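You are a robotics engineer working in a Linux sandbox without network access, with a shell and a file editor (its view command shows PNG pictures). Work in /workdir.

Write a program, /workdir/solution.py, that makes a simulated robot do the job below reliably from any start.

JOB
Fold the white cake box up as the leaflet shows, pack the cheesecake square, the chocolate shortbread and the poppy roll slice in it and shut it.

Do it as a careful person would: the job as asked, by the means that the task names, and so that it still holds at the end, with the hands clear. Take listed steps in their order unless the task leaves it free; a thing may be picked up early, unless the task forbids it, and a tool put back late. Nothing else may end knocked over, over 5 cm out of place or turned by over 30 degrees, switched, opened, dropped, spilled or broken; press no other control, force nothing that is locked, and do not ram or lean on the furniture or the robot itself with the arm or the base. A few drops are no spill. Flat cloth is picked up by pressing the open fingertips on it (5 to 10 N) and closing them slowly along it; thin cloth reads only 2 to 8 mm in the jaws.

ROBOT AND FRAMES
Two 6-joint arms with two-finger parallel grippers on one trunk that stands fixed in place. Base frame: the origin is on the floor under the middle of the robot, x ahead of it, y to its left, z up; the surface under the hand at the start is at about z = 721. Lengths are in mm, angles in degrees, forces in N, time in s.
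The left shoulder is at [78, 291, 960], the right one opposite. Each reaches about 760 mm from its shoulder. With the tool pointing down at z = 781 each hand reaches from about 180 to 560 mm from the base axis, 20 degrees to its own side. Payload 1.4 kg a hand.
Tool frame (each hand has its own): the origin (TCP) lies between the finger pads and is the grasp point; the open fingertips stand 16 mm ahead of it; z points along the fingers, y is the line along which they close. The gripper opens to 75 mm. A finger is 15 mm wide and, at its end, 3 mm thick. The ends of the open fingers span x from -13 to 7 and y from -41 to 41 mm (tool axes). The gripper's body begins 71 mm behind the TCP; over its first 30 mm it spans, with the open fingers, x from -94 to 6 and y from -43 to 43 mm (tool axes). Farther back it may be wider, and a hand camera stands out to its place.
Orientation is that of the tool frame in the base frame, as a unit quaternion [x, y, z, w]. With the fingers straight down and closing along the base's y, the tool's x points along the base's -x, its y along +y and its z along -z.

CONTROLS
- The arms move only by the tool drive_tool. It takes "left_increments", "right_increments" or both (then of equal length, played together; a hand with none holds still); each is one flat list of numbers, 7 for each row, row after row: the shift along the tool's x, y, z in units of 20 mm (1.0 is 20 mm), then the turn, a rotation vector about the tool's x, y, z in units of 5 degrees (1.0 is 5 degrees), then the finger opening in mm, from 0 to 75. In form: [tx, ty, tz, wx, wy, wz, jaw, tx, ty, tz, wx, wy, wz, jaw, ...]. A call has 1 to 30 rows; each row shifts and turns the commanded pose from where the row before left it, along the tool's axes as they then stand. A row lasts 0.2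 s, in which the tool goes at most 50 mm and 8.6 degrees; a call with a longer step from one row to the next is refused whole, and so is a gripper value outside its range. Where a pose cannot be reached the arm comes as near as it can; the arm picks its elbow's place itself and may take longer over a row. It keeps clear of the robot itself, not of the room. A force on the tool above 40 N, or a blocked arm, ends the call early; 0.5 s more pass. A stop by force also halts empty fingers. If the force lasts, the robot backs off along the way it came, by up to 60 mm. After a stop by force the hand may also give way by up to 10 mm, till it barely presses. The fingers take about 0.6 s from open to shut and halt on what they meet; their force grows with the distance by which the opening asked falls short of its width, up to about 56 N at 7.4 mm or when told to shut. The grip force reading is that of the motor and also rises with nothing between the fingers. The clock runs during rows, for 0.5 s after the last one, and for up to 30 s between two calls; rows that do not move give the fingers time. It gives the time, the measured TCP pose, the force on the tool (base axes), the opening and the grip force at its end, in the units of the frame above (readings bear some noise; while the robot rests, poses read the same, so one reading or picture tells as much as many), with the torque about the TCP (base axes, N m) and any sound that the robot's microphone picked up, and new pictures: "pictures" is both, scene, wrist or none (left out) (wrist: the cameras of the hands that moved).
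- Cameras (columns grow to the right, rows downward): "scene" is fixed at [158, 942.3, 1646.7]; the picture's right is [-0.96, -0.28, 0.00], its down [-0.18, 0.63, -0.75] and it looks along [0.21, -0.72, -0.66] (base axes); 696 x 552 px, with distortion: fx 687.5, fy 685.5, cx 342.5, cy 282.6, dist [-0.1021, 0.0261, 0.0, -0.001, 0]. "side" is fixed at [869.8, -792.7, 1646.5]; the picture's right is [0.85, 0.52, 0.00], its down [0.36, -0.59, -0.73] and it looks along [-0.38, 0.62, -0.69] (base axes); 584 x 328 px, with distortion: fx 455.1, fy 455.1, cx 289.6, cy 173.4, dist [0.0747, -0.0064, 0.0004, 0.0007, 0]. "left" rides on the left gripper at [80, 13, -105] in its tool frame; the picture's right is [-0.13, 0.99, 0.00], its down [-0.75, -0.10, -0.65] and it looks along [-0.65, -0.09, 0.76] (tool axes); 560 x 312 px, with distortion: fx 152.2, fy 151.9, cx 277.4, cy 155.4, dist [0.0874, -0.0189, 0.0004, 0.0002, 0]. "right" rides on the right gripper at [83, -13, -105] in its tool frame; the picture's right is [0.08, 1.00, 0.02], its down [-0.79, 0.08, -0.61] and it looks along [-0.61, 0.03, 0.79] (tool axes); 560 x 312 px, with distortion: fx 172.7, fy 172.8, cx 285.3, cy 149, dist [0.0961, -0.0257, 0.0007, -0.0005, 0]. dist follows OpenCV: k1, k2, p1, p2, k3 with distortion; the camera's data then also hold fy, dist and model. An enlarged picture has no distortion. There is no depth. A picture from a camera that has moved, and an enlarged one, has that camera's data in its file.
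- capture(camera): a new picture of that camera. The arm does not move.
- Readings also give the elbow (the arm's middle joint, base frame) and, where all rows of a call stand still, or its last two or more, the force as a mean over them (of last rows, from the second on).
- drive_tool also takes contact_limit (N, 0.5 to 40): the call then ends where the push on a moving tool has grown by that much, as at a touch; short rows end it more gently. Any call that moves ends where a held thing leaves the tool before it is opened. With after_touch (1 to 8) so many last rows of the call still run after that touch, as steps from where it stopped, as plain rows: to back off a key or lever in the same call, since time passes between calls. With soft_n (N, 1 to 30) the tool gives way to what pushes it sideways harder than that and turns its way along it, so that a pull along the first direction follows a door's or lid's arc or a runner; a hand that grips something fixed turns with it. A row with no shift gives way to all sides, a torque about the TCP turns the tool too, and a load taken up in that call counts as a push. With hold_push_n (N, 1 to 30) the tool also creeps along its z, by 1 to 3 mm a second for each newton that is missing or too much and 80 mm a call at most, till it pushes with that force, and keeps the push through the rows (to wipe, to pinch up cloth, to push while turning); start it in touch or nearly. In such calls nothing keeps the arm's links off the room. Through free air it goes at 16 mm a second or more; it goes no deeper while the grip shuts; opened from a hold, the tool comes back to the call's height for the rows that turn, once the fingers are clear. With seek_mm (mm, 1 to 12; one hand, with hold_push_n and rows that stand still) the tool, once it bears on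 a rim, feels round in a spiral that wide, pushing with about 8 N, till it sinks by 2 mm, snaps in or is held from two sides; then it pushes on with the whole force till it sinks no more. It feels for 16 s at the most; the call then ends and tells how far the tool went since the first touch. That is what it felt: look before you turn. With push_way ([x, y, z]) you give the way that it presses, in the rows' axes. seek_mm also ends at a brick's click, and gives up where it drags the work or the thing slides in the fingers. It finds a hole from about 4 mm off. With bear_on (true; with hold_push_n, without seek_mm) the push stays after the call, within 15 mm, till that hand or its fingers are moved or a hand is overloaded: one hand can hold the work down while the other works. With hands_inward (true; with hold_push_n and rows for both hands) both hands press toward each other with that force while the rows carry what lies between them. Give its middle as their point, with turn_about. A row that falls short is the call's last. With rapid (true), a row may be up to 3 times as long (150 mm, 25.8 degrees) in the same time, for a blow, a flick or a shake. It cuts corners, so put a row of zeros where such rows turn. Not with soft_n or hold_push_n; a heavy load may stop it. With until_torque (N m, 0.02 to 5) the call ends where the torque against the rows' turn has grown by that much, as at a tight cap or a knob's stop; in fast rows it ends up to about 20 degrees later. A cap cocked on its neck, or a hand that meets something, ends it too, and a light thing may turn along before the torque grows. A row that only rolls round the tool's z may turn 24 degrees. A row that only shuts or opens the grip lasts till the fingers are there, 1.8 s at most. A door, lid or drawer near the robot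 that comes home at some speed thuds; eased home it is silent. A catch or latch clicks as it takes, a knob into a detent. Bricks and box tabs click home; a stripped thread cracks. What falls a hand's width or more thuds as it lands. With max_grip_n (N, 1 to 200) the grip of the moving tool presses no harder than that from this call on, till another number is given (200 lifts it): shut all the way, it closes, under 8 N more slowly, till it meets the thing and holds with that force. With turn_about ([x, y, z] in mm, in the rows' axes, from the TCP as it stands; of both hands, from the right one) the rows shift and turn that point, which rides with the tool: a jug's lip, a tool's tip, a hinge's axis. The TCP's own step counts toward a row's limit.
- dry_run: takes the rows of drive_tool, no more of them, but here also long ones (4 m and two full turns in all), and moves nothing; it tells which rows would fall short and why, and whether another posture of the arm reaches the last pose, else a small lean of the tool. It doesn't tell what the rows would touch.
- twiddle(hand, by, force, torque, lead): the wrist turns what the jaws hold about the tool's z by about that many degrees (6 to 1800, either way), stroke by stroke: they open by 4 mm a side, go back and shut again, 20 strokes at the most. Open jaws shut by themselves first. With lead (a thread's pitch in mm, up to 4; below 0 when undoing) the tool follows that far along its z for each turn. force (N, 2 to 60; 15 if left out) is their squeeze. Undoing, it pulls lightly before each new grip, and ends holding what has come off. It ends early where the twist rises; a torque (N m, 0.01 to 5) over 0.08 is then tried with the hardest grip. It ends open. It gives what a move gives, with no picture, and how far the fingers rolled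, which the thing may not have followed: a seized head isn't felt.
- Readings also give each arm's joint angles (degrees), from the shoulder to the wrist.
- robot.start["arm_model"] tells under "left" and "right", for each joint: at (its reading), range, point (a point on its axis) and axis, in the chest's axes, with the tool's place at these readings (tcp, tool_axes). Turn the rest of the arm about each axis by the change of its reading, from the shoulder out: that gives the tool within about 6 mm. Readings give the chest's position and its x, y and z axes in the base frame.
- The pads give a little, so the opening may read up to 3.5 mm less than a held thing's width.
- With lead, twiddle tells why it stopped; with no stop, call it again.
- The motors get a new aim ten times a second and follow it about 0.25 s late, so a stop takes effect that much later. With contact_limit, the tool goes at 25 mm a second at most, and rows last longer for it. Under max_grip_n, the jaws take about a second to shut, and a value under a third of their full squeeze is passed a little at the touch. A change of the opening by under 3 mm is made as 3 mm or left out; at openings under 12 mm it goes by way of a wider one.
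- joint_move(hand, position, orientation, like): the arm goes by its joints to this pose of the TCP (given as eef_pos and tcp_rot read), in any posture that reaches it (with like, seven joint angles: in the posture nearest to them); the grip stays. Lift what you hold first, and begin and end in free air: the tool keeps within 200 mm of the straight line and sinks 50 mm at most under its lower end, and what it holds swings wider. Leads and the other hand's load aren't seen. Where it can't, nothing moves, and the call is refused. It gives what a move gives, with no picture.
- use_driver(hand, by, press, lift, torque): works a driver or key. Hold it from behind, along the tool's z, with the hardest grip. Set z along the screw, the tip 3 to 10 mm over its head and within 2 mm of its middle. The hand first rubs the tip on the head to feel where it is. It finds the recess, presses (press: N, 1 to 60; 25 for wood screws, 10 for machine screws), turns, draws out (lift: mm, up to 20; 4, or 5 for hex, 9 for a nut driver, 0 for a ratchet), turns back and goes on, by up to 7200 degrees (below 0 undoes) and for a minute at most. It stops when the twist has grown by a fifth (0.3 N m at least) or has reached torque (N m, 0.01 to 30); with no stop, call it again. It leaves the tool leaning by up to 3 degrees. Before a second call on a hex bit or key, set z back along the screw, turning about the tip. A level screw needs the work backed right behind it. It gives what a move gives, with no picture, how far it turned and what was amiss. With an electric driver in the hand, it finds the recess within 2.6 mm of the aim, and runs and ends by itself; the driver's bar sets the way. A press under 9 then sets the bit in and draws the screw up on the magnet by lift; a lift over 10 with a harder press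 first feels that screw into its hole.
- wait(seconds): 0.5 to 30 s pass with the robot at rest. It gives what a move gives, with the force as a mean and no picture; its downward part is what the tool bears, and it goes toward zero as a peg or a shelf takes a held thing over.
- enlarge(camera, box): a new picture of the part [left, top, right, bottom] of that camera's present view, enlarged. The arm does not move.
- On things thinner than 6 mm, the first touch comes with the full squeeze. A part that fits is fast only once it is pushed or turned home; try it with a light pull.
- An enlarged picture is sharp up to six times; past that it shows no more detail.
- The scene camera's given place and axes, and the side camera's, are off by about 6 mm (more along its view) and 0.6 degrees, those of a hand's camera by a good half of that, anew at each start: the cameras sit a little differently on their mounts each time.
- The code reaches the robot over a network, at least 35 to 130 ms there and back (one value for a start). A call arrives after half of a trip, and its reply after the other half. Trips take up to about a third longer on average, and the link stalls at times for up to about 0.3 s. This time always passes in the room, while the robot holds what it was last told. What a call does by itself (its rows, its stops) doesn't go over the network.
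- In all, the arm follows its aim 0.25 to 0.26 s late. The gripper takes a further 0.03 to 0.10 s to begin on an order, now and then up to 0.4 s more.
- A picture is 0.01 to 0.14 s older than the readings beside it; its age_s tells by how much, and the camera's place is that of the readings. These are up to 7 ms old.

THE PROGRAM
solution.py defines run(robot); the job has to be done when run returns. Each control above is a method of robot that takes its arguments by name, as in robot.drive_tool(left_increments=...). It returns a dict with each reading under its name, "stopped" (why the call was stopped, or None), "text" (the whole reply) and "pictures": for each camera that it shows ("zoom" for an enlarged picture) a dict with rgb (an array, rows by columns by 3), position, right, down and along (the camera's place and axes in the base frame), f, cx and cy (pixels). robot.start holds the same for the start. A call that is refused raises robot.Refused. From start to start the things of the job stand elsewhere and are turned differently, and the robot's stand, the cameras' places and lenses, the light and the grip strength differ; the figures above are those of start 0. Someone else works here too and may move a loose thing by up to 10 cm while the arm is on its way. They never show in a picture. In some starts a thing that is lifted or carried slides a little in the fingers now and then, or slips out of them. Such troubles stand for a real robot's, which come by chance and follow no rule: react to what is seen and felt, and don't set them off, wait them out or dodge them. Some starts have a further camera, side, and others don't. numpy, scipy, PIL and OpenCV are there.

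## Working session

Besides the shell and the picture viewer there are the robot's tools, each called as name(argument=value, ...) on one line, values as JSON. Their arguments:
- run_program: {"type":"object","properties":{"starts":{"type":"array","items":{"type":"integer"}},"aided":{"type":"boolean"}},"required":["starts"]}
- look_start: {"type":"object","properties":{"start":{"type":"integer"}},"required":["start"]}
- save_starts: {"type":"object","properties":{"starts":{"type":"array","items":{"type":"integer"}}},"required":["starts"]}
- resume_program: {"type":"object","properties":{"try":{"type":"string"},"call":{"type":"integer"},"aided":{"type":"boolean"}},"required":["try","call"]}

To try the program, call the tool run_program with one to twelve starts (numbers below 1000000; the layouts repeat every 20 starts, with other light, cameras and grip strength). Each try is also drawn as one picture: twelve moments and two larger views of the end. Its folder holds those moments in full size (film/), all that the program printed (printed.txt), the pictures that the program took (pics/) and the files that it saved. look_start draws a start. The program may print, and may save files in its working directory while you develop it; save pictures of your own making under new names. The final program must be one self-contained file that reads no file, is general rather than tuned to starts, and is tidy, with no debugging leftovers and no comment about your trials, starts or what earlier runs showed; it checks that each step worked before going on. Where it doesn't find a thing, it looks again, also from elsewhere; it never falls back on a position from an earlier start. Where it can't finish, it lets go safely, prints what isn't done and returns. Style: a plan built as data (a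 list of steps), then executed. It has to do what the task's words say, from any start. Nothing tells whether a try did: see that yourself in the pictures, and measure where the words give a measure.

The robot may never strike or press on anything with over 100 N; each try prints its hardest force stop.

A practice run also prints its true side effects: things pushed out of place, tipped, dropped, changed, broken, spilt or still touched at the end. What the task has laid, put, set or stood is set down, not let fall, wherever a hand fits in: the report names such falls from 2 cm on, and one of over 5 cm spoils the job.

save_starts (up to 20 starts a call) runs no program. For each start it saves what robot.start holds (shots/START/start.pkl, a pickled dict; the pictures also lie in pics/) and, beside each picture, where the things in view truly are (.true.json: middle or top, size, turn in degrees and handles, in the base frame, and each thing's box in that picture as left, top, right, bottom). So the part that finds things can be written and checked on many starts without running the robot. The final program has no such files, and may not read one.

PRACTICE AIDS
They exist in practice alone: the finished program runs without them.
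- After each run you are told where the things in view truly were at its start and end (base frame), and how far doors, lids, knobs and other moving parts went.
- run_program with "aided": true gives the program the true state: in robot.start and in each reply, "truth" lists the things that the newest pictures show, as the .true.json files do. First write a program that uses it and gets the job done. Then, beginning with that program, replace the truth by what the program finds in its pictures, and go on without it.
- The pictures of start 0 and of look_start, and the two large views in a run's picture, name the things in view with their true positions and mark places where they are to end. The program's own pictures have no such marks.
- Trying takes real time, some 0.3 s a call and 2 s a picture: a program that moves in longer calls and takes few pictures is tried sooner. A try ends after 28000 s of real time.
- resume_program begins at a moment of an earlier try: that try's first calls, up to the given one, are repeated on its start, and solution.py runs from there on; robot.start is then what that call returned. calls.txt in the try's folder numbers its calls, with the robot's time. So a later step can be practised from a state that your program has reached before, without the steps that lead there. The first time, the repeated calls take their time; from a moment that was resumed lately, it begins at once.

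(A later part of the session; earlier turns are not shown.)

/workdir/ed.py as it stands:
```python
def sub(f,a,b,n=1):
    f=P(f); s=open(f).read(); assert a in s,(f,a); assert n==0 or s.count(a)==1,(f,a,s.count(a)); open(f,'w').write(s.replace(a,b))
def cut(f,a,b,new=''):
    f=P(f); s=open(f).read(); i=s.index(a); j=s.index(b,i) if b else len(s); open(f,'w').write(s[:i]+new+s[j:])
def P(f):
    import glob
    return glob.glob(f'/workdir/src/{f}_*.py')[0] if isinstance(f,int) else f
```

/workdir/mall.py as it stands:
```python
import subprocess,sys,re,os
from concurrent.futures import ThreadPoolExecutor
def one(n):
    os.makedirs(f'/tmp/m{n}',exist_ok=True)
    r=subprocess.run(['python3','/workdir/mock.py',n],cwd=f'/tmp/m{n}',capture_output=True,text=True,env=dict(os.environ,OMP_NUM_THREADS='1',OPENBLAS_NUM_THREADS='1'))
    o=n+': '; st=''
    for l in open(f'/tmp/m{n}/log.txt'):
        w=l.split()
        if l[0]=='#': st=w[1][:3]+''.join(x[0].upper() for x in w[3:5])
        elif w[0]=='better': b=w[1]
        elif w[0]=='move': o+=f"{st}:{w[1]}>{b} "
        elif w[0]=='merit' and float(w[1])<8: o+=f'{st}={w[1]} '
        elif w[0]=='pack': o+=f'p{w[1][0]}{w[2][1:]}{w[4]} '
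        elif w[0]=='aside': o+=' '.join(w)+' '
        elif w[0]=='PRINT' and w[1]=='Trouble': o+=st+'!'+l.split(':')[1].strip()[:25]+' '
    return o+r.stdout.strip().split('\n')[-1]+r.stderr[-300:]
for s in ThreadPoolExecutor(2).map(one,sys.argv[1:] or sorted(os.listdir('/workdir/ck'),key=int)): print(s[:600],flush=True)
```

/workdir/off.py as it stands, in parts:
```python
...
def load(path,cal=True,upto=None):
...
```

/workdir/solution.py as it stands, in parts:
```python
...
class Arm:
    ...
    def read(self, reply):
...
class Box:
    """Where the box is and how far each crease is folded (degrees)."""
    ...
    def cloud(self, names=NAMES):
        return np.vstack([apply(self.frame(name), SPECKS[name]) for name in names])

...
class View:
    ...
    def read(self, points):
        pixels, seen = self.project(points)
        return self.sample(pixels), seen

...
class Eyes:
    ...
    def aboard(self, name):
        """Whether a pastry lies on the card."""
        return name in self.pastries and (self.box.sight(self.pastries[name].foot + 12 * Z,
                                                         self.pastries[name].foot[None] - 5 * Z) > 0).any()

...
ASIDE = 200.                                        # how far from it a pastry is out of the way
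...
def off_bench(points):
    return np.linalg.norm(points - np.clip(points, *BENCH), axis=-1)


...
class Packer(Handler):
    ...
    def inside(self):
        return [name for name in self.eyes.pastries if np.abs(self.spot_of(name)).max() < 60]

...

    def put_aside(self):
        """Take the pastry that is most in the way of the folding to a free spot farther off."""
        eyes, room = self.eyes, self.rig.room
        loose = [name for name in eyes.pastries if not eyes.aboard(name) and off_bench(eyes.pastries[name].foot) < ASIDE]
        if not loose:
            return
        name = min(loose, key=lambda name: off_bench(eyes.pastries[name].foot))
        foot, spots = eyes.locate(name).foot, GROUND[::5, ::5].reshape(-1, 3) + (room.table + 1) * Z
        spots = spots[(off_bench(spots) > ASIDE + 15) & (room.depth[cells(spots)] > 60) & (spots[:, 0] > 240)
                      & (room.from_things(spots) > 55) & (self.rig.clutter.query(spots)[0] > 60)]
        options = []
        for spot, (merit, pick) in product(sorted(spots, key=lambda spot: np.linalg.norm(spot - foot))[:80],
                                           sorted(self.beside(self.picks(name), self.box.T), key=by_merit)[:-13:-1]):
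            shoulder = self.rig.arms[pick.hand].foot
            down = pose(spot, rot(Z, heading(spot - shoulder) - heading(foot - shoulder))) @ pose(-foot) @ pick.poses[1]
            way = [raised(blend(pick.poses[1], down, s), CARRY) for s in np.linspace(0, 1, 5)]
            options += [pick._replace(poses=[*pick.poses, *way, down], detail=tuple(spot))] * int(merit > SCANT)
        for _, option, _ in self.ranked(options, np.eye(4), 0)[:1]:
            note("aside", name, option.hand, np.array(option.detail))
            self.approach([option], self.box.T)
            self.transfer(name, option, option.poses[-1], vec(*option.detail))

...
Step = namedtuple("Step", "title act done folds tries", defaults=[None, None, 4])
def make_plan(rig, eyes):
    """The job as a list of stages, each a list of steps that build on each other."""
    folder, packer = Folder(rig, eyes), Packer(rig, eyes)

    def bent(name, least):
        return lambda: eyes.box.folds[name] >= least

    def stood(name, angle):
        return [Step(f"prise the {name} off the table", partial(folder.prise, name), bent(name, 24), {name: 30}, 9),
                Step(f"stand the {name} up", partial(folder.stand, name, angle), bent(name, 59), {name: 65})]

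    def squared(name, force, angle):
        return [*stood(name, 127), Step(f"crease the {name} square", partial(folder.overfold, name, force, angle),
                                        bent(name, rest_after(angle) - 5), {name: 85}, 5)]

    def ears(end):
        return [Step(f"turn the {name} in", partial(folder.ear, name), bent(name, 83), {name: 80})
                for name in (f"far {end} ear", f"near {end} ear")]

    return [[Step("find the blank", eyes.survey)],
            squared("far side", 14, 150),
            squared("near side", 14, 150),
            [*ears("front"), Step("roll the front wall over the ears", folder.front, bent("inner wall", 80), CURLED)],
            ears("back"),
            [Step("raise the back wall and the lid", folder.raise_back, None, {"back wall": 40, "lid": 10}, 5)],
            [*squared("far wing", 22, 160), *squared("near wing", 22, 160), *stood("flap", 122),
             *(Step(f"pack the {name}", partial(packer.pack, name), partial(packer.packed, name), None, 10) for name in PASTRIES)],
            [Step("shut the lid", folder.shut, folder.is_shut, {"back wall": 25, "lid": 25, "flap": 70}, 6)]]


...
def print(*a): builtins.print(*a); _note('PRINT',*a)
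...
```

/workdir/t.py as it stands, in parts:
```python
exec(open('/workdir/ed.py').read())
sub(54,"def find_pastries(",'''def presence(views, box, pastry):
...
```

View /workdir/runs/063_start104/film.png

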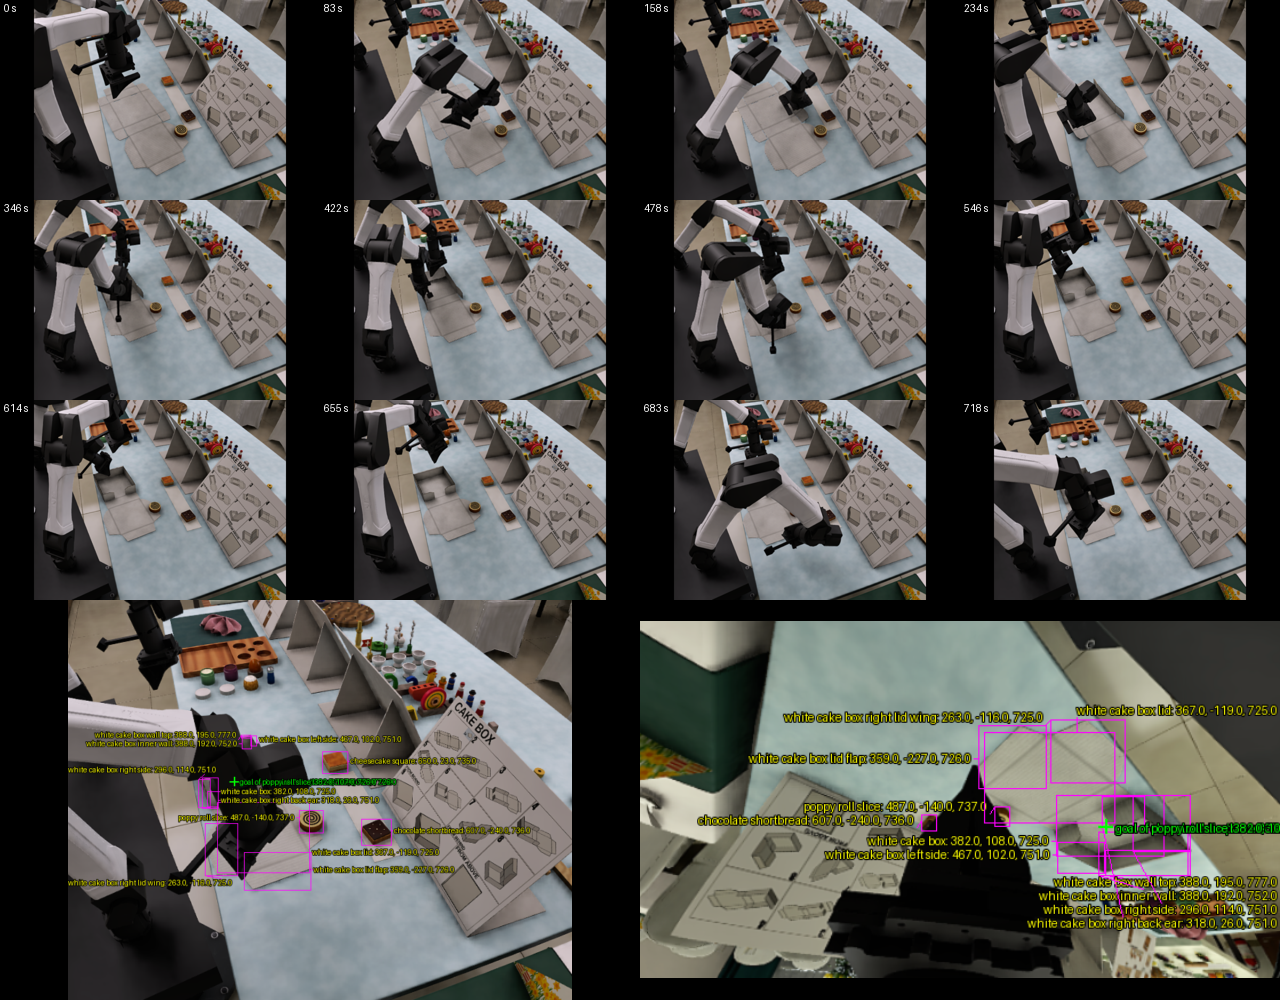

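```bash
cd /workdir && python3 - <<'EOF'
exec(open('/workdir/ed.py').read())
sub(65,'''    def put_aside(self):
        """Take the pastry that is most in the way of the folding to a free spot farther off."""
        eyes, room = self.eyes, self.rig.room
        loose = [name for name in eyes.pastries if not eyes.aboard(name) and off_bench(eyes.pastries[name].foot) < ASIDE]
''','''    def on_card(self):
        """The pastries that lie on a panel other than the base, if only in part."""
        return [name for name, pastry in self.eyes.pastries.items()
                if self.rig.clutter.query(pastry.foot)[0] < pastry.width / 2 - 4 and name not in self.inside()]

    def put_aside(self):
        """Take the pastry that is most in the way of the folding to a free spot farther off."""
        eyes, room = self.eyes, self.rig.room
        loose = self.on_card() or [name for name, pastry in eyes.pastries.items()
                                   if not eyes.aboard(name) and off_bench(pastry.foot) < ASIDE]
''')
sub(70,'''    return [[Step("find the blank", eyes.survey)],
            squared("far side", 14, 150),
''','''    cleared = Step("take the pastries off the card", packer.put_aside, lambda: not packer.on_card(), None, 6)
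    return [[Step("find the blank", eyes.survey)],
            [cleared, *squared("far side", 14, 150)],
''')
sub(70,'''[Step("raise the back wall''','''[cleared, Step("raise the back wall''')
EOF
./mk 'calls=1400'; python3 - <<'EOF'
import pickle,zlib,glob,os
os.chdir('/tmp')
G={}; exec(open('/workdir/solution.py').read(),G); globals().update(G)
import builtins
out=[]
for p in sorted(glob.glob('/workdir/runs/05[6-9]*/d.pkl')+glob.glob('/workdir/runs/06[03]*/d.pkl')):
    d=pickle.load(open(p,'rb')); ks=sorted(d['cks'])
    if len(ks)<2: continue
    c=pickle.loads(zlib.decompress(d['cks'][ks[1]])); t=cKDTree(Box(*c['box']).cloud())
    n=int(p.split('start')[1].split('/')[0])
    out.append((n%20,n,round(min(t.query(v[0])[0]-v[2]/2 for v in c['pastries'].values()))))
    if n==104: open('/workdir/ck/4','wb').write(d['cks'][ks[1]])
builtins.print(sorted(out))
EOF
python3 mall.py 4; cut -c1-150 /tmp/m4/log.txt | grep -v '^    #' | head -8
```

```text
[(0, 80, 17), (1, 101, 33), (2, 42, 15), (2, 62, 15), (2, 82, 15), (3, 103, 26), (4, 104, -24), (5, 45, 19), (5, 65, 21), (5, 85, 19), (6, 106, 32), (7, 107, 16), (8, 88, 40), (9, 49, 8), (9, 69, 8), (9, 89, 9), (10, 90, 21), (11, 71, 48), (12, 72, 49), (13, 93, 24), (14, 34, 9), (14, 54, 10), (14, 74, 9), (15, 35, 13), (15, 115, 13), (16, 36, 701), (16, 56, 32), (16, 76, 31), (17, 37, 50), (17, 117, 51), (18, 38, 65), (18, 58, 65), (18, 118, 64), (19, 39, 23), (19, 119, 24)]
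4: aside poppy roll slice right [ 500. -480. 727.] turFF:6.2>12.0 priNW:3.0>12.0 pl42,36 pr24,24 pr24,24 calls 387 sim 833 cpu 14
#60 take the pastries off the card cpu0
aside poppy roll slice right [ 500. -480.  727.]
#75 prise the far side off the table cpu2
merit 12.0
chosen [('right', (-0.3, 1, 20))]
#86 prise the far side off the table cpu2
merit 12.0
chosen [('right', (0, 1, 20))]
```

```bash
cd /workdir && for s in 101 103 106 107 115 117 118 119; do echo -n "$s: "; grep -E '^#' runs/063_start$s/log.txt | awk '{k=substr($2,1,3) substr($4,1,1) substr($5,1,1); if(k==p)n++; else {if(n>1)printf "%s×%d ",p,n; p=k;n=1}} END{if(n>1)printf "%s×%d",p,n; print ""}'; done; ./lg 063_start117 90 230 | cut -c1-260; ./lg 063_start119 90 230 | cut -c1-260
```

```text
101: prifs×3 prins×2 prifw×4 prinw×2 prifo×2 paccs×2 
103: prifs×3 prins×3 crens×2 prifw×2 prinw×2 prifo×2 paccs×3 
106: prifs×2 prins×3 crens×2 prifw×3 prinw×2 prifo×2 paccs×2 
107: prifs×2 prins×2 prifw×2 prinw×2 prifo×2 paccs×3 
115: prifs×3 prins×2 prifw×2 prinw×2 prifo×2 paccs×4 
117: prifs×2 prins×4 prifw×2 prinw×2 prifo×2 paccs×2 
118: prifs×3 prins×2 prifw×4 prinw×2 prifo×2 paccs×2 
119: prifs×3 prins×3 prifw×2 prinw×2 prifo×2 paccs×2 
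063_start117 #96 box[384,117,723]y5t0 sF=27 |
#96 stand far side up [(L (0 -1 20))] #110 box[384,108,723]y7t0 sF=71 sN=1 |
#110 crease far side square [(L (0 1 0))] #124 box[381,106,723]y8t0 sF=88 feF=-6 beF=-6 |
#124 prise near side table move 3 [385. 120. -2.] #137 box[386,116,723]y-2t0 |[-0.3 -2. -0.1] merit 11.9 [(L (-0.75 1 20))] #156 box[392,115,723]y-3t0 sN=0 |
#156 prise near side table [(L (-0.55 1 20))]
#166 l[-89 39 8] e[7 -5 10] w71 box[402,112,723]y-5t0 {stopped: stopped in row 1 (L hand): force on tool passed its limit at 40 N (readings are from after stop); PRINT Trouble on trying to prise near side table: stopped in row 1 (L hand): force on tool passed 
#174 prise near side table [(L (0 1 20))] #192 box[407,109,723]y-5t0 sN=13 |
#192 prise near side table [(L (0 1 20))] #210 box[422,104,723]y-7t0 sN=27 |
#210 stand near side up [(L (0 1 20))] #224 box[426,98,723]y-8t0 sN=68 |
#224 crease near side square merit 10.4 [(L (0.55 1 24))]
063_start119 #92 box[375,111,728]y3t0 sF=3 |
#92 prise far side table [(L (0 -1 20))] #110 box[371,111,728]y3t0 sF=14 |
#110 prise far side table [(L (0 -1 20))] #128 box[367,110,728]y4t0 sF=31 |
#128 stand far side up [(L (0.3 -1 20))] #142 box[370,103,728]y6t0 sF=70 |
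#142 crease far side square [(L (0 1 0))] #156 box[362,98,728]y8t0 sF=88 feF=-6 beF=-6 |
#156 prise near side table move 6.6 [379. 131. -2.] #169 box[371,129,728]y-1t0 | move 7.7 [380. 130. -2.] #182 box[371,131,728]y-1t0 | move 7.3 [379. 137. -1.] #195 box[373,137,728]y0t0 | merit 8.4 [(L (0.75 -1 20))] #213 box[380,137,728]y-1t0 sN=13 |
#213 prise near side table [(L (0 1 20))]
#224 l[-94 -14 8] e[1 -6 9] w71.9 box[386,135,728]y-2t0 {stopped: stopped in row 1 (L hand): force on tool passed its limit at 41 N (readings are from after stop); PRINT Trouble on trying to prise near side table: stopped in row 1 (L hand): force on tool passe
```

run_program(starts=[124,122,125,131,134,132,136], aided=true)

```text
start 124: the program ran to its end; ended at 1241 s after 786 calls; force stops 0; side effects: none; picture: runs/064_start124/film.png
truly, at the start (base frame, mm): white cake box middle [399.0, -67.0, 725.0], turned -179.0 degrees; cheesecake square middle [650.0, 23.0, 735.0], turned 171.0 degrees; white cake box inside top [399.0, -68.0, 726.0], turned -179.0 degrees; chocolate shortbread middle [607.0, -240.0, 736.0], turned 90.0 degrees; poppy roll slice middle [529.0, -297.0, 737.0], turned 88.0 degrees; white cake box right front ear middle [286.0, 48.0, 725.0], turned to -0.0 degrees (shut 90.0, open 0.0); white cake box wall top middle [397.0, 77.0, 725.0], turned to 0.0 degrees (shut 90.0, open 0.0); white cake box front wall middle [398.0, 49.0, 725.0], turned to -0.0 degrees (shut 90.0, open 0.0); white cake box inner wall middle [397.0, 105.0, 725.0], turned to 0.0 degrees (shut 90.0, open 0.0); white cake box right back ear middle [289.0, -183.0, 725.0], turned to 0.0 degrees (shut 90.0, open 0.0); white cake box right lid wing middle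 [299.0, -300.0, 725.0], turned to 0.0 degrees (shut 90.0, open 0.0); white cake box right side middle [287.0, -68.0, 725.0], turned to 0.0 degrees (shut 90.0, open 0.0); white cake box back wall middle [401.0, -183.0, 725.0], turned to 0.0 degrees (shut 90.0, open 0.0); white cake box lid middle [402.0, -295.0, 725.0], turned to 0.0 degrees (shut 90.0, open 0.0); white cake box left front ear middle [509.0, 51.0, 725.0], turned to -0.0 degrees (shut 90.0, open 0.0); white cake box left side middle [511.0, -65.0, 725.0], turned to -0.0 degrees (shut 90.0, open 0.0)
truly, at the end (base frame, mm): white cake box middle [374.0, 143.0, 725.0], turned 180.0 degrees; cheesecake square middle [415.0, 106.0, 737.0], turned 179.0 degrees; chocolate shortbread middle [340.0, 111.0, 736.0], turned 90.0 degrees; poppy roll slice middle [378.0, 174.0, 737.0], turned 142.0 degrees; white cake box wall top middle [375.0, 231.0, 777.0], turned to 88.1 degrees (shut 90.0, open 0.0); white cake box lid flap middle [375.0, 225.0, 757.0], turned to 88.0 degrees (shut 90.0, open 0.0); white cake box front wall middle [375.0, 233.0, 751.0], turned to 89.5 degrees (shut 90.0, open 0.0); white cake box inner wall middle [375.0, 228.0, 752.0], turned to 91.1 degrees (shut 90.0, open 0.0); white cake box right lid wing middle [295.0, 142.0, 758.0], turned to 98.5 degrees (shut 90.0, open 0.0); white cake box right side middle [289.0, 144.0, 751.0], turned to 90.9 degrees (shut 90.0, open 0.0); white cake box left front ear middle [432.0, 230.0, 751.0], turned to 89.6 degrees (shut 90.0, open 0.0); white cake box lid middle [374.0, 138.0, 778.0], turned to 91.8 degrees (shut 90.0, open 0.0); white cake box left lid wing middle [454.0, 141.0, 758.0], turned to 97.6 degrees (shut 90.0, open 0.0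); white cake box left side middle [460.0, 143.0, 751.0], turned to 90.8 degrees (shut 90.0, open 0.0); white cake box right back ear middle [316.0, 56.0, 751.0], turned to 89.5 degrees (shut 90.0, open 0.0); white cake box back wall middle [374.0, 53.0, 751.0], turned to 87.7 degrees (shut 90.0, open 0.0)
truly, parts that move: white cake box right front ear turns from 90 (shut) to 0 (open) degrees: -0 at the start, -20.6 to 159.6 on the way, 89.6 at the end; white cake box wall top turns from 90 (shut) to 0 (open) degrees: 0 at the start, 0 to 102 on the way, 88.1 at the end; white cake box front wall turns from 90 (shut) to 0 (open) degrees: -0 at the start, -0 to 90.4 on the way, 89.5 at the end; white cake box inner wall turns from 90 (shut) to 0 (open) degrees: 0 at the start, 0 to 108 on the way, 91.1 at the end; white cake box right back ear turns from 90 (shut) to 0 (open) degrees: 0 at the start, -21.1 to 158.3 on the way, 89.5 at the end; white cake box right lid wing turns from 90 (shut) to 0 (open) degrees: 0 at the start, 0 to 168.3 on the way, 98.5 at the end; white cake box right side turns from 90 (shut) to 0 (open) degrees: 0 at the start, 0 to 149.7 on the way, 90.9 at the end; white cake box back wall turns from 90 (shut) to 0 (open) degrees: 0 at the start, -16.8 to 90.5 on the way, 87.7 at the end
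The box is folded, packed and shut.

start 122: the program ran to its end; ended at 1118 s after 727 calls; force stops 0; side effects: none; picture: runs/064_start122/film.png
truly, at the start (base frame, mm): white cake box middle [308.0, 171.0, 714.0], turned -174.0 degrees; cheesecake square middle [480.0, 250.0, 727.0], turned 11.0 degrees; white cake box inside top [308.0, 169.0, 715.0], turned -174.0 degrees; chocolate shortbread middle [465.0, 411.0, 722.0], turned 90.0 degrees; poppy roll slice middle [507.0, 70.0, 725.0], turned -1.0 degrees; white cake box lid middle [330.0, -56.0, 714.0], turned to 0.0 degrees (shut 90.0, open 0.0); white cake box right lid wing middle [228.0, -70.0, 714.0], turned to 0.0 degrees (shut 90.0, open 0.0); white cake box back wall middle [319.0, 55.0, 714.0], turned to -0.0 degrees (shut 90.0, open 0.0); white cake box right back ear middle [208.0, 45.0, 714.0], turned to 0.0 degrees (shut 90.0, open 0.0); white cake box left lid wing middle [434.0, -50.0, 714.0], turned to 0.0 degrees (shut 90.0, open 0.0); white cake box lid flap middle [341.0, -163.0, 714.0], turned to 0.0 degrees (shut 90.0, open 0.0); white cake box left back ear middle [430.0, 67.0, 714.0], turned to 0.0 degrees (shut 90.0, open 0.0); white cake box wall top middle [294.0, 314.0, 714.0], turned to -0.0 degrees (shut 90.0, open 0.0); white cake box inner wall middle [291.0, 342.0, 714.0], turned to -0.0 degrees (shut 90.0, open 0.0); white cake box front wall middle [297.0, 286.0, 714.0], turned to -0.0 degrees (shut 90.0, open 0.0); white cake box right side middle [196.0, 160.0, 714.0], turned to 0.0 degrees (shut 90.0, open 0.0)
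truly, at the end (base frame, mm): white cake box middle [352.0, 201.0, 714.0], turned -171.0 degrees; cheesecake square middle [392.0, 170.0, 727.0], turned 99.0 degrees; white cake box inside top [352.0, 199.0, 715.0], turned -171.0 degrees; poppy roll slice middle [349.0, 235.0, 725.0], turned 20.0 degrees; white cake box wall top middle [339.0, 287.0, 766.0], turned to 88.4 degrees (shut 90.0, open 0.0); white cake box right front ear middle [283.0, 278.0, 739.0], turned to 89.6 degrees (shut 90.0, open 0.0); white cake box lid flap middle [340.0, 281.0, 746.0], turned to 88.1 degrees (shut 90.0, open 0.0); fork middle [351.0, -408.0, 759.0], turned 13.0 degrees; white cake box front wall middle [339.0, 289.0, 740.0], turned to 89.5 degrees (shut 90.0, open 0.0); white cake box inner wall middle [339.0, 284.0, 740.0], turned to 90.8 degrees (shut 90.0, open 0.0); white cake box left front ear middle [395.0, 295.0, 739.0], turned to 89.6 degrees (shut 90.0, open 0.0); white cake box lid middle [353.0, 195.0, 767.0], turned to 91.6 degrees (shut 90.0, open 0.0); white cake box right lid wing middle [273.0, 187.0, 746.0], turned to 97.6 degrees (shut 90.0, open 0.0); white cake box right side middle [267.0, 188.0, 740.0], turned to 89.8 degrees (shut 90.0, open 0.0); white cake box left lid wing middle [431.0, 211.0, 746.0], turned to 97.3 degrees (shut 90.0, open 0.0); white cake box left side middle [437.0, 213.0, 740.0], turned to 90.7 degrees (shut 90.0, open 0.0)
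truly, parts that move: white cake box lid turns from 90 (shut) to 0 (open) degrees: 0 at the start, -2.9 to 91.6 on the way, 91.6 at the end; white cake box right lid wing turns from 90 (shut) to 0 (open) degrees: 0 at the start, 0 to 166.6 on the way, 97.6 at the end; white cake box back wall turns from 90 (shut) to 0 (open) degrees: -0 at the start, -16.9 to 90.5 on the way, 87.7 at the end; white cake box right back ear turns from 90 (shut) to 0 (open) degrees: 0 at the start, -21.5 to 157.2 on the way, 89.5 at the end; white cake box left lid wing turns from 90 (shut) to 0 (open) degrees: 0 at the start, 0 to 166.5 on the way, 97.3 at the end; white cake box lid flap turns from 90 (shut) to 0 (open) degrees: 0 at the start, 0 to 121.5 on the way, 88.1 at the end; white cake box left back ear turns from 90 (shut) to 0 (open) degrees: 0 at the start, -26.2 to 159.8 on the way, 89.7 at the end; white cake box wall top turns from 90 (shut) to 0 (open) degrees: -0 at the start, -0 to 101.2 on the way, 88.4 at the end
The box is folded, packed and shut.

start 125: the program ran to its end; ended at 1297 s after 818 calls; force stops 0; side effects: none; picture: runs/064_start125/film.png
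truly, at the start (base frame, mm): white cake box middle [418.0, -66.0, 721.0], turned 171.0 degrees; cheesecake square middle [598.0, 92.0, 734.0], turned -85.0 degrees; white cake box inside top [418.0, -67.0, 722.0], turned 171.0 degrees; chocolate shortbread middle [497.0, 199.0, 730.0], turned 73.0 degrees; poppy roll slice middle [683.0, -8.0, 733.0], turned -28.0 degrees; white cake box right front ear middle [326.0, 66.0, 721.0], turned to -0.0 degrees (shut 90.0, open 0.0); white cake box right back ear middle [290.0, -162.0, 721.0], turned to 0.0 degrees (shut 90.0, open 0.0); white cake box inner wall middle [445.0, 104.0, 721.0], turned to -0.0 degrees (shut 90.0, open 0.0); white cake box right side middle [308.0, -49.0, 721.0], turned to 0.0 degrees (shut 90.0, open 0.0); white cake box wall top middle [441.0, 76.0, 721.0], turned to -0.0 degrees (shut 90.0, open 0.0); white cake box back wall middle [400.0, -180.0, 721.0], turned to -0.0 degrees (shut 90.0, open 0.0); white cake box front wall middle [437.0, 48.0, 721.0], turned to -0.0 degrees (shut 90.0, open 0.0); white cake box right lid wing middle [280.0, -279.0, 721.0], turned to 0.0 degrees (shut 90.0, open 0.0); white cake box lid middle [383.0, -291.0, 721.0], turned to -0.0 degrees (shut 90.0, open 0.0); white cake box left back ear middle [511.0, -197.0, 721.0], turned to 0.0 degrees (shut 90.0, open 0.0); white cake box left front ear middle [547.0, 31.0, 721.0], turned to -0.0 degrees (shut 90.0, open 0.0)
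truly, at the end (base frame, mm): white cake box middle [362.0, -24.0, 721.0], turned -173.0 degrees; cheesecake square middle [400.0, -55.0, 734.0], turned -79.0 degrees; white cake box inside top [363.0, -25.0, 722.0], turned -173.0 degrees; chocolate shortbread middle [324.0, -62.0, 732.0], turned -83.0 degrees; poppy roll slice middle [358.0, 5.0, 733.0], turned 47.0 degrees; white cake box right back ear middle [315.0, -118.0, 747.0], turned to 89.5 degrees (shut 90.0, open 0.0); white cake box back wall middle [373.0, -114.0, 747.0], turned to 87.7 degrees (shut 90.0, open 0.0); white cake box wall top middle [352.0, 63.0, 773.0], turned to 88.0 degrees (shut 90.0, open 0.0); leaflet middle [559.0, 371.0, 853.0], turned 130.0 degrees; white cake box left back ear middle [430.0, -104.0, 746.0], turned to 89.5 degrees (shut 90.0, open 0.0); white cake box right front ear middle [296.0, 56.0, 747.0], turned to 89.6 degrees (shut 90.0, open 0.0); white cake box front wall middle [352.0, 65.0, 747.0], turned to 89.5 degrees (shut 90.0, open 0.0); white cake box inner wall middle [353.0, 60.0, 747.0], turned to 91.2 degrees (shut 90.0, open 0.0); white cake box right lid wing middle [283.0, -35.0, 751.0], turned to 96.8 degrees (shut 90.0, open 0.0); white cake box lid flap middle [353.0, 57.0, 749.0], turned to 87.0 degrees (shut 90.0, open 0.0); white cake box right side middle [277.0, -34.0, 747.0], turned to 89.9 degrees (shut 90.0, open 0.0)
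truly, parts that move: white cake box right front ear turns from 90 (shut) to 0 (open) degrees: -0 at the start, -18.2 to 159.1 on the way, 89.6 at the end; white cake box right back ear turns from 90 (shut) to 0 (open) degrees: 0 at the start, -18.7 to 160.3 on the way, 89.5 at the end; white cake box inner wall turns from 90 (shut) to 0 (open) degrees: -0 at the start, -0 to 106.9 on the way, 91.2 at the end; white cake box right side turns from 90 (shut) to 0 (open) degrees: 0 at the start, 0 to 148.9 on the way, 89.9 at the end; white cake box wall top turns from 90 (shut) to 0 (open) degrees: -0 at the start, -0 to 101.3 on the way, 88 at the end; white cake box back wall turns from 90 (shut) to 0 (open) degrees: -0 at the start, -5.4 to 90.5 on the way, 87.7 at the end; white cake box front wall turns from 90 (shut) to 0 (open) degrees: -0 at the start, -0 to 90.4 on the way, 89.5 at the end; white cake box right lid wing turns from 90 (shut) to 0 (open) degrees: 0 at the start, 0 to 165.6 on the way, 96.8 at the end
Trouble on trying to roll the front wall over the ears: out of reach
Trouble on trying to pack the chocolate shortbread: out of reach
The box is folded, packed and shut.

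start 131: the program ran to its end; ended at 1291 s after 854 calls; force stops 0; side effects: none; picture: runs/064_start131/film.png
truly, at the start (base frame, mm): white cake box middle [291.0, 140.0, 721.0], turned -172.0 degrees; cheesecake square middle [519.0, 40.0, 734.0], turned -83.0 degrees; white cake box inside top [291.0, 138.0, 722.0], turned -172.0 degrees; chocolate shortbread middle [495.0, 228.0, 733.0], turned 104.0 degrees; poppy roll slice middle [523.0, -107.0, 731.0], turned -107.0 degrees; white cake box lid middle [321.0, -86.0, 721.0], turned to 0.0 degrees (shut 90.0, open 0.0); white cake box right lid wing middle [219.0, -104.0, 721.0], turned to 0.0 degrees (shut 90.0, open 0.0); white cake box left lid wing middle [424.0, -76.0, 721.0], turned to 0.0 degrees (shut 90.0, open 0.0); white cake box lid flap middle [335.0, -193.0, 721.0], turned to 0.0 degrees (shut 90.0, open 0.0); white cake box back wall middle [306.0, 25.0, 721.0], turned to -0.0 degrees (shut 90.0, open 0.0); white cake box right back ear middle [195.0, 11.0, 721.0], turned to 0.0 degrees (shut 90.0, open 0.0); white cake box left back ear middle [417.0, 40.0, 721.0], turned to 0.0 degrees (shut 90.0, open 0.0); white cake box front wall middle [276.0, 254.0, 721.0], turned to -0.0 degrees (shut 90.0, open 0.0); white cake box left front ear middle [387.0, 270.0, 721.0], turned to -0.0 degrees (shut 90.0, open 0.0); white cake box wall top middle [272.0, 282.0, 721.0], turned to -0.0 degrees (shut 90.0, open 0.0); white cake box left side middle [402.0, 154.0, 721.0], turned to 0.0 degrees (shut 90.0, open 0.0)
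truly, at the end (base frame, mm): white cake box middle [349.0, 187.0, 721.0], turned 180.0 degrees; cheesecake square middle [391.0, 154.0, 734.0], turned -91.0 degrees; white cake box inside top [349.0, 186.0, 722.0], turned 180.0 degrees; chocolate shortbread middle [316.0, 146.0, 733.0], turned 90.0 degrees; poppy roll slice middle [352.0, 223.0, 733.0], turned -11.0 degrees; white cake box wall top middle [350.0, 274.0, 773.0], turned to 88.5 degrees (shut 90.0, open 0.0); fork middle [274.0, -471.0, 766.0], turned 7.0 degrees; white cake box lid flap middle [350.0, 268.0, 752.0], turned to 88.0 degrees (shut 90.0, open 0.0); white cake box front wall middle [350.0, 277.0, 747.0], turned to 89.5 degrees (shut 90.0, open 0.0); white cake box inner wall middle [350.0, 272.0, 748.0], turned to 90.7 degrees (shut 90.0, open 0.0); white cake box right lid wing middle [270.0, 186.0, 753.0], turned to 98.5 degrees (shut 90.0, open 0.0); white cake box right side middle [263.0, 187.0, 747.0], turned to 89.6 degrees (shut 90.0, open 0.0); white cake box lid middle [349.0, 181.0, 774.0], turned to 91.8 degrees (shut 90.0, open 0.0); white cake box left front ear middle [406.0, 274.0, 746.0], turned to 89.6 degrees (shut 90.0, open 0.0); white cake box left lid wing middle [430.0, 185.0, 753.0], turned to 96.9 degrees (shut 90.0, open 0.0); white cake box left side middle [435.0, 187.0, 747.0], turned to 90.8 degrees (shut 90.0, open 0.0)
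truly, parts that move: white cake box lid turns from 90 (shut) to 0 (open) degrees: 0 at the start, -2.9 to 91.8 on the way, 91.8 at the end; white cake box right lid wing turns from 90 (shut) to 0 (open) degrees: 0 at the start, 0 to 168.3 on the way, 98.5 at the end; white cake box left lid wing turns from 90 (shut) to 0 (open) degrees: 0 at the start, 0 to 165.6 on the way, 96.9 at the end; white cake box lid flap turns from 90 (shut) to 0 (open) degrees: 0 at the start, 0 to 121.6 on the way, 88 at the end; white cake box back wall turns from 90 (shut) to 0 (open) degrees: -0 at the start, -1.8 to 90.5 on the way, 87.7 at the end; white cake box right back ear turns from 90 (shut) to 0 (open) degrees: 0 at the start, -23.3 to 156.9 on the way, 89.5 at the end; white cake box left back ear turns from 90 (shut) to 0 (open) degrees: 0 at the start, -26.1 to 158.4 on the way, 89.5 at the end; white cake box front wall turns from 90 (shut) to 0 (open) degrees: -0 at the start, -1.5 to 90.5 on the way, 89.5 at the end
Trouble on trying to pack the poppy roll slice: the box has moved
Trouble on trying to pack the poppy roll slice: the box has moved
Trouble on trying to pack the poppy roll slice: the box has moved
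Trouble on trying to pack the poppy roll slice: stopped in row 6 (right hand): the held thing left the tool; the commanded pose is now the measured one
Trouble on trying to shut the lid: out of reach
The box is folded, packed and shut.

start 134: the program ran to its end; ended at 1204 s after 817 calls; force stops 0; side effects: cb cheesecake was dropped, not set down; picture: runs/064_start134/film.png
truly, at the start (base frame, mm): white cake box middle [285.0, 33.0, 718.0], turned 175.0 degrees; cheesecake square middle [354.0, -326.0, 729.0], turned 157.0 degrees; white cake box inside top [285.0, 32.0, 719.0], turned 175.0 degrees; chocolate shortbread middle [449.0, -127.0, 729.0], turned 170.0 degrees; poppy roll slice middle [483.0, 89.0, 727.0], turned -56.0 degrees; white cake box left lid wing middle [366.0, -207.0, 718.0], turned to 0.0 degrees (shut 90.0, open 0.0); white cake box lid middle [263.0, -194.0, 718.0], turned to 0.0 degrees (shut 90.0, open 0.0); white cake box lid flap middle [253.0, -301.0, 718.0], turned to 0.0 degrees (shut 90.0, open 0.0); white cake box left back ear middle [385.0, -92.0, 718.0], turned to 0.0 degrees (shut 90.0, open 0.0); white cake box back wall middle [274.0, -82.0, 718.0], turned to -0.0 degrees (shut 90.0, open 0.0); white cake box right lid wing middle [160.0, -188.0, 718.0], turned to 0.0 degrees (shut 90.0, open 0.0); white cake box front wall middle [296.0, 148.0, 718.0], turned to -0.0 degrees (shut 90.0, open 0.0); white cake box right side middle [173.0, 44.0, 718.0], turned to 0.0 degrees (shut 90.0, open 0.0); white cake box wall top middle [299.0, 176.0, 718.0], turned to -0.0 degrees (shut 90.0, open 0.0); white cake box right front ear middle [185.0, 160.0, 718.0], turned to -0.0 degrees (shut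 90.0, open 0.0); white cake box inner wall middle [301.0, 204.0, 718.0], turned to -0.0 degrees (shut 90.0, open 0.0)
truly, at the end (base frame, mm): white cake box middle [351.0, 174.0, 718.0], turned 173.0 degrees; cheesecake square middle [383.0, 136.0, 731.0], turned 79.0 degrees; white cake box inside top [350.0, 173.0, 719.0], turned 173.0 degrees; chocolate shortbread middle [313.0, 143.0, 729.0], turned 173.0 degrees; poppy roll slice middle [349.0, 207.0, 729.0], turned 27.0 degrees; white cake box right front ear middle [304.0, 268.0, 744.0], turned to 89.6 degrees (shut 90.0, open 0.0); white cake box wall top middle [361.0, 261.0, 771.0], turned to 88.3 degrees (shut 90.0, open 0.0); white cake box lid flap middle [360.0, 255.0, 750.0], turned to 88.1 degrees (shut 90.0, open 0.0); white cake box front wall middle [361.0, 263.0, 745.0], turned to 89.5 degrees (shut 90.0, open 0.0); white cake box inner wall middle [361.0, 258.0, 745.0], turned to 90.9 degrees (shut 90.0, open 0.0); white cake box right lid wing middle [271.0, 182.0, 751.0], turned to 97.7 degrees (shut 90.0, open 0.0); white cake box right side middle [265.0, 185.0, 745.0], turned to 89.6 degrees (shut 90.0, open 0.0); white cake box lid middle [350.0, 169.0, 771.0], turned to 91.7 degrees (shut 90.0, open 0.0); white cake box left front ear middle [417.0, 254.0, 744.0], turned to 89.6 degrees (shut 90.0, open 0.0); white cake box left lid wing middle [430.0, 163.0, 751.0], turned to 97.2 degrees (shut 90.0, open 0.0); white cake box right back ear middle [282.0, 94.0, 744.0], turned to 89.5 degrees (shut 90.0, open 0.0)
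truly, parts that move: white cake box left lid wing turns from 90 (shut) to 0 (open) degrees: 0 at the start, 0 to 166.1 on the way, 97.2 at the end; white cake box lid turns from 90 (shut) to 0 (open) degrees: 0 at the start, -2.9 to 91.7 on the way, 91.7 at the end; white cake box lid flap turns from 90 (shut) to 0 (open) degrees: 0 at the start, 0 to 121.7 on the way, 88.1 at the end; white cake box left back ear turns from 90 (shut) to 0 (open) degrees: 0 at the start, -27.9 to 160 on the way, 89.5 at the end; white cake box back wall turns from 90 (shut) to 0 (open) degrees: -0 at the start, -18.8 to 90.5 on the way, 87.7 at the end; white cake box right lid wing turns from 90 (shut) to 0 (open) degrees: 0 at the start, 0 to 167 on the way, 97.7 at the end; white cake box front wall turns from 90 (shut) to 0 (open) degrees: -0 at the start, -0 to 90.5 on the way, 89.5 at the end; white cake box right side turns from 90 (shut) to 0 (open) degrees: 0 at the start, 0 to 147.3 on the way, 89.6 at the end
Trouble on trying to pack the cheesecake square: stopped in row 5 (right hand): the held thing left the tool; the commanded pose is now the measured one
Trouble on trying to pack the cheesecake square: the cheesecake square is not in the fingers
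Trouble on trying to pack the chocolate shortbread: the chocolate shortbread has moved
Trouble on trying to pack the poppy roll slice: the poppy roll slice has moved
The box is folded, packed and shut.

start 132: the program ran to its end; ended at 1076 s after 690 calls; force stops 1, the hardest at 40 N; side effects: none; picture: runs/064_start132/film.png
truly, at the start (base frame, mm): white cake box middle [369.0, 17.0, 722.0], turned 175.0 degrees; cheesecake square middle [599.0, 23.0, 734.0], turned -178.0 degrees; white cake box inside top [369.0, 16.0, 723.0], turned 175.0 degrees; chocolate shortbread middle [590.0, 114.0, 732.0], turned -84.0 degrees; poppy roll slice middle [575.0, -102.0, 732.0], turned -52.0 degrees; white cake box back wall middle [359.0, -98.0, 722.0], turned to -0.0 degrees (shut 90.0, open 0.0); white cake box lid middle [350.0, -210.0, 722.0], turned to 0.0 degrees (shut 90.0, open 0.0); white cake box left back ear middle [471.0, -107.0, 722.0], turned to 0.0 degrees (shut 90.0, open 0.0); white cake box left lid wing middle [452.0, -222.0, 722.0], turned to 0.0 degrees (shut 90.0, open 0.0); white cake box right back ear middle [248.0, -88.0, 722.0], turned to 0.0 degrees (shut 90.0, open 0.0); white cake box right lid wing middle [247.0, -205.0, 722.0], turned to 0.0 degrees (shut 90.0, open 0.0); white cake box lid flap middle [341.0, -317.0, 722.0], turned to 0.0 degrees (shut 90.0, open 0.0); white cake box left side middle [481.0, 7.0, 722.0], turned to -0.0 degrees (shut 90.0, open 0.0); white cake box right front ear middle [268.0, 142.0, 722.0], turned to -0.0 degrees (shut 90.0, open 0.0); white cake box right side middle [257.0, 26.0, 722.0], turned to 0.0 degrees (shut 90.0, open 0.0); white cake box front wall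 middle [379.0, 132.0, 722.0], turned to -0.0 degrees (shut 90.0, open 0.0)
truly, at the end (base frame, mm): white cake box middle [366.0, 164.0, 722.0], turned -176.0 degrees; cheesecake square middle [405.0, 137.0, 734.0], turned -176.0 degrees; white cake box inside top [366.0, 163.0, 723.0], turned -176.0 degrees; chocolate shortbread middle [333.0, 129.0, 732.0], turned -86.0 degrees; poppy roll slice middle [359.0, 198.0, 732.0], turned 18.0 degrees; white cake box wall top middle [360.0, 252.0, 774.0], turned to 88.1 degrees (shut 90.0, open 0.0); white cake box right front ear middle [304.0, 248.0, 747.0], turned to 89.6 degrees (shut 90.0, open 0.0); white cake box lid flap middle [361.0, 245.0, 756.0], turned to 88.6 degrees (shut 90.0, open 0.0); white cake box front wall middle [360.0, 254.0, 748.0], turned to 89.5 degrees (shut 90.0, open 0.0); white cake box inner wall middle [361.0, 249.0, 748.0], turned to 91.1 degrees (shut 90.0, open 0.0); white cake box left front ear middle [416.0, 255.0, 747.0], turned to 89.6 degrees (shut 90.0, open 0.0); white cake box right lid wing middle [287.0, 157.0, 755.0], turned to 97.8 degrees (shut 90.0, open 0.0); white cake box right side middle [281.0, 158.0, 748.0], turned to 91.2 degrees (shut 90.0, open 0.0); white cake box lid middle [367.0, 159.0, 776.0], turned to 91.0 degrees (shut 90.0, open 0.0); fork middle [376.0, -560.0, 766.0], turned 7.0 degrees; white cake box left lid wing middle [446.0, 168.0, 755.0], turned to 97.8 degrees (shut 90.0, open 0.0)
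truly, parts that move: white cake box back wall turns from 90 (shut) to 0 (open) degrees: -0 at the start, -18.8 to 90.5 on the way, 87.6 at the end; white cake box lid turns from 90 (shut) to 0 (open) degrees: 0 at the start, -3 to 91 on the way, 91 at the end; white cake box left back ear turns from 90 (shut) to 0 (open) degrees: 0 at the start, -28.3 to 157.3 on the way, 89.6 at the end; white cake box left lid wing turns from 90 (shut) to 0 (open) degrees: 0 at the start, 0 to 167.2 on the way, 97.8 at the end; white cake box right back ear turns from 90 (shut) to 0 (open) degrees: 0 at the start, -23.9 to 158.4 on the way, 89.6 at the end; white cake box right lid wing turns from 90 (shut) to 0 (open) degrees: 0 at the start, 0 to 166.8 on the way, 97.8 at the end; white cake box lid flap turns from 90 (shut) to 0 (open) degrees: 0 at the start, 0 to 120.3 on the way, 88.6 at the end; white cake box left side turns from 90 (shut) to 0 (open) degrees: -0 at the start, -0 to 153.1 on the way, 91.1 at the end
Trouble on trying to prise the far side off the table: stopped in row 1 (left hand): the force on the tool passed its limit at 40 N (the readings are from after the stop); the commanded pose is now the measured one
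The box is folded, packed and shut.

start 136: the program ran to its end; ended at 1188 s after 778 calls; force stops 0; side effects: none; picture: runs/064_start136/film.png
truly, at the start (base frame, mm): white cake box middle [301.0, -9.0, 721.0], turned 166.0 degrees; cheesecake square middle [494.0, 203.0, 732.0], turned -166.0 degrees; white cake box inside top [301.0, -10.0, 722.0], turned 166.0 degrees; chocolate shortbread middle [518.0, 101.0, 731.0], turned -164.0 degrees; poppy roll slice middle [534.0, -28.0, 732.0], turned -141.0 degrees; white cake box back wall middle [273.0, -122.0, 721.0], turned to -0.0 degrees (shut 90.0, open 0.0); white cake box left back ear middle [381.0, -148.0, 721.0], turned to 0.0 degrees (shut 90.0, open 0.0); white cake box inner wall middle [343.0, 157.0, 721.0], turned to -0.0 degrees (shut 90.0, open 0.0); white cake box left side middle [410.0, -37.0, 721.0], turned to -0.0 degrees (shut 90.0, open 0.0); white cake box wall top middle [336.0, 130.0, 721.0], turned to -0.0 degrees (shut 90.0, open 0.0); white cake box lid middle [245.0, -230.0, 721.0], turned to 0.0 degrees (shut 90.0, open 0.0); white cake box front wall middle [329.0, 103.0, 721.0], turned to -0.0 degrees (shut 90.0, open 0.0); white cake box left lid wing middle [344.0, -259.0, 721.0], turned to 0.0 degrees (shut 90.0, open 0.0); white cake box right back ear middle [165.0, -93.0, 721.0], turned to 0.0 degrees (shut 90.0, open 0.0); white cake box right front ear middle [221.0, 131.0, 721.0], turned to -0.0 degrees (shut 90.0, open 0.0); white cake box right side middle [192.0, 18.0, 721.0], turned to 0.0 degrees (shut 90.0, open 0.0)
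truly, at the end (base frame, mm): white cake box middle [369.0, 149.0, 721.0], turned -173.0 degrees; cheesecake square middle [409.0, 120.0, 733.0], turned -173.0 degrees; white cake box inside top [369.0, 148.0, 722.0], turned -173.0 degrees; chocolate shortbread middle [338.0, 112.0, 731.0], turned -174.0 degrees; poppy roll slice middle [534.0, -28.0, 732.0], turned -141.0 degrees; white cake box wall top middle [358.0, 236.0, 773.0], turned to 88.1 degrees (shut 90.0, open 0.0); white cake box right front ear middle [302.0, 230.0, 746.0], turned to 89.6 degrees (shut 90.0, open 0.0); white cake box front wall middle [358.0, 239.0, 747.0], turned to 89.5 degrees (shut 90.0, open 0.0); white cake box inner wall middle [359.0, 234.0, 747.0], turned to 91.1 degrees (shut 90.0, open 0.0); white cake box left front ear middle [415.0, 243.0, 746.0], turned to 89.6 degrees (shut 90.0, open 0.0); fork middle [270.0, -555.0, 766.0], turned 4.0 degrees; white cake box right side middle [283.0, 140.0, 747.0], turned to 90.7 degrees (shut 90.0, open 0.0); white cake box lid flap middle [405.0, -168.0, 758.0], turned to 68.4 degrees (shut 90.0, open 0.0); white cake box right lid wing middle [316.0, -87.0, 749.0], turned to 98.4 degrees (shut 90.0, open 0.0); white cake box left side middle [454.0, 159.0, 747.0], turned to 90.8 degrees (shut 90.0, open 0.0); white cake box right back ear middle [321.0, 57.0, 746.0], turned to 91.7 degrees (shut 90.0, open 0.0)
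truly, parts that move: white cake box back wall turns from 90 (shut) to 0 (open) degrees: -0 at the start, -7.5 to 1.5 on the way, -0 at the end; white cake box left back ear turns from 90 (shut) to 0 (open) degrees: 0 at the start, -21.4 to 159.4 on the way, 92.8 at the end; white cake box inner wall turns from 90 (shut) to 0 (open) degrees: -0 at the start, -0 to 108 on the way, 91.1 at the end; white cake box left side turns from 90 (shut) to 0 (open) degrees: -0 at the start, -0 to 150 on the way, 90.8 at the end; white cake box wall top turns from 90 (shut) to 0 (open) degrees: -0 at the start, -0 to 101.2 on the way, 88.1 at the end; white cake box lid turns from 90 (shut) to 0 (open) degrees: 0 at the start, -1.7 to 23.5 on the way, 5.2 at the end; white cake box front wall turns from 90 (shut) to 0 (open) degrees: -0 at the start, -0 to 90.3 on the way, 89.5 at the end; white cake box left lid wing turns from 90 (shut) to 0 (open) degrees: 0 at the start, 0 to 165.4 on the way, 96.9 at the end
Trouble on trying to pack the chocolate shortbread: the chocolate shortbread is not to be seen
Trouble on trying to pack the chocolate shortbread: the chocolate shortbread is not to be seen
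Trouble on trying to pack the chocolate shortbread: the chocolate shortbread is not to be seen
Trouble on trying to pack the chocolate shortbread: the chocolate shortbread is not to be seen
Trouble on trying to pack the chocolate shortbread: the chocolate shortbread is not to be seen
Trouble on trying to pack the chocolate shortbread: the chocolate shortbread is not to be seen
Trouble on trying to pack the chocolate shortbread: the chocolate shortbread is not to be seen
Trouble on trying to pack the chocolate shortbread: the chocolate shortbread is not to be seen
Trouble on trying to pack the chocolate shortbread: the chocolate shortbread is not to be seen
Trouble on trying to pack the chocolate shortbread: the chocolate shortbread is not to be seen
Stopped, since 10 tries to pack the chocolate shortbread have failed. Not done: pack the chocolate shortbread; pack the poppy roll slice; shut the lid
```

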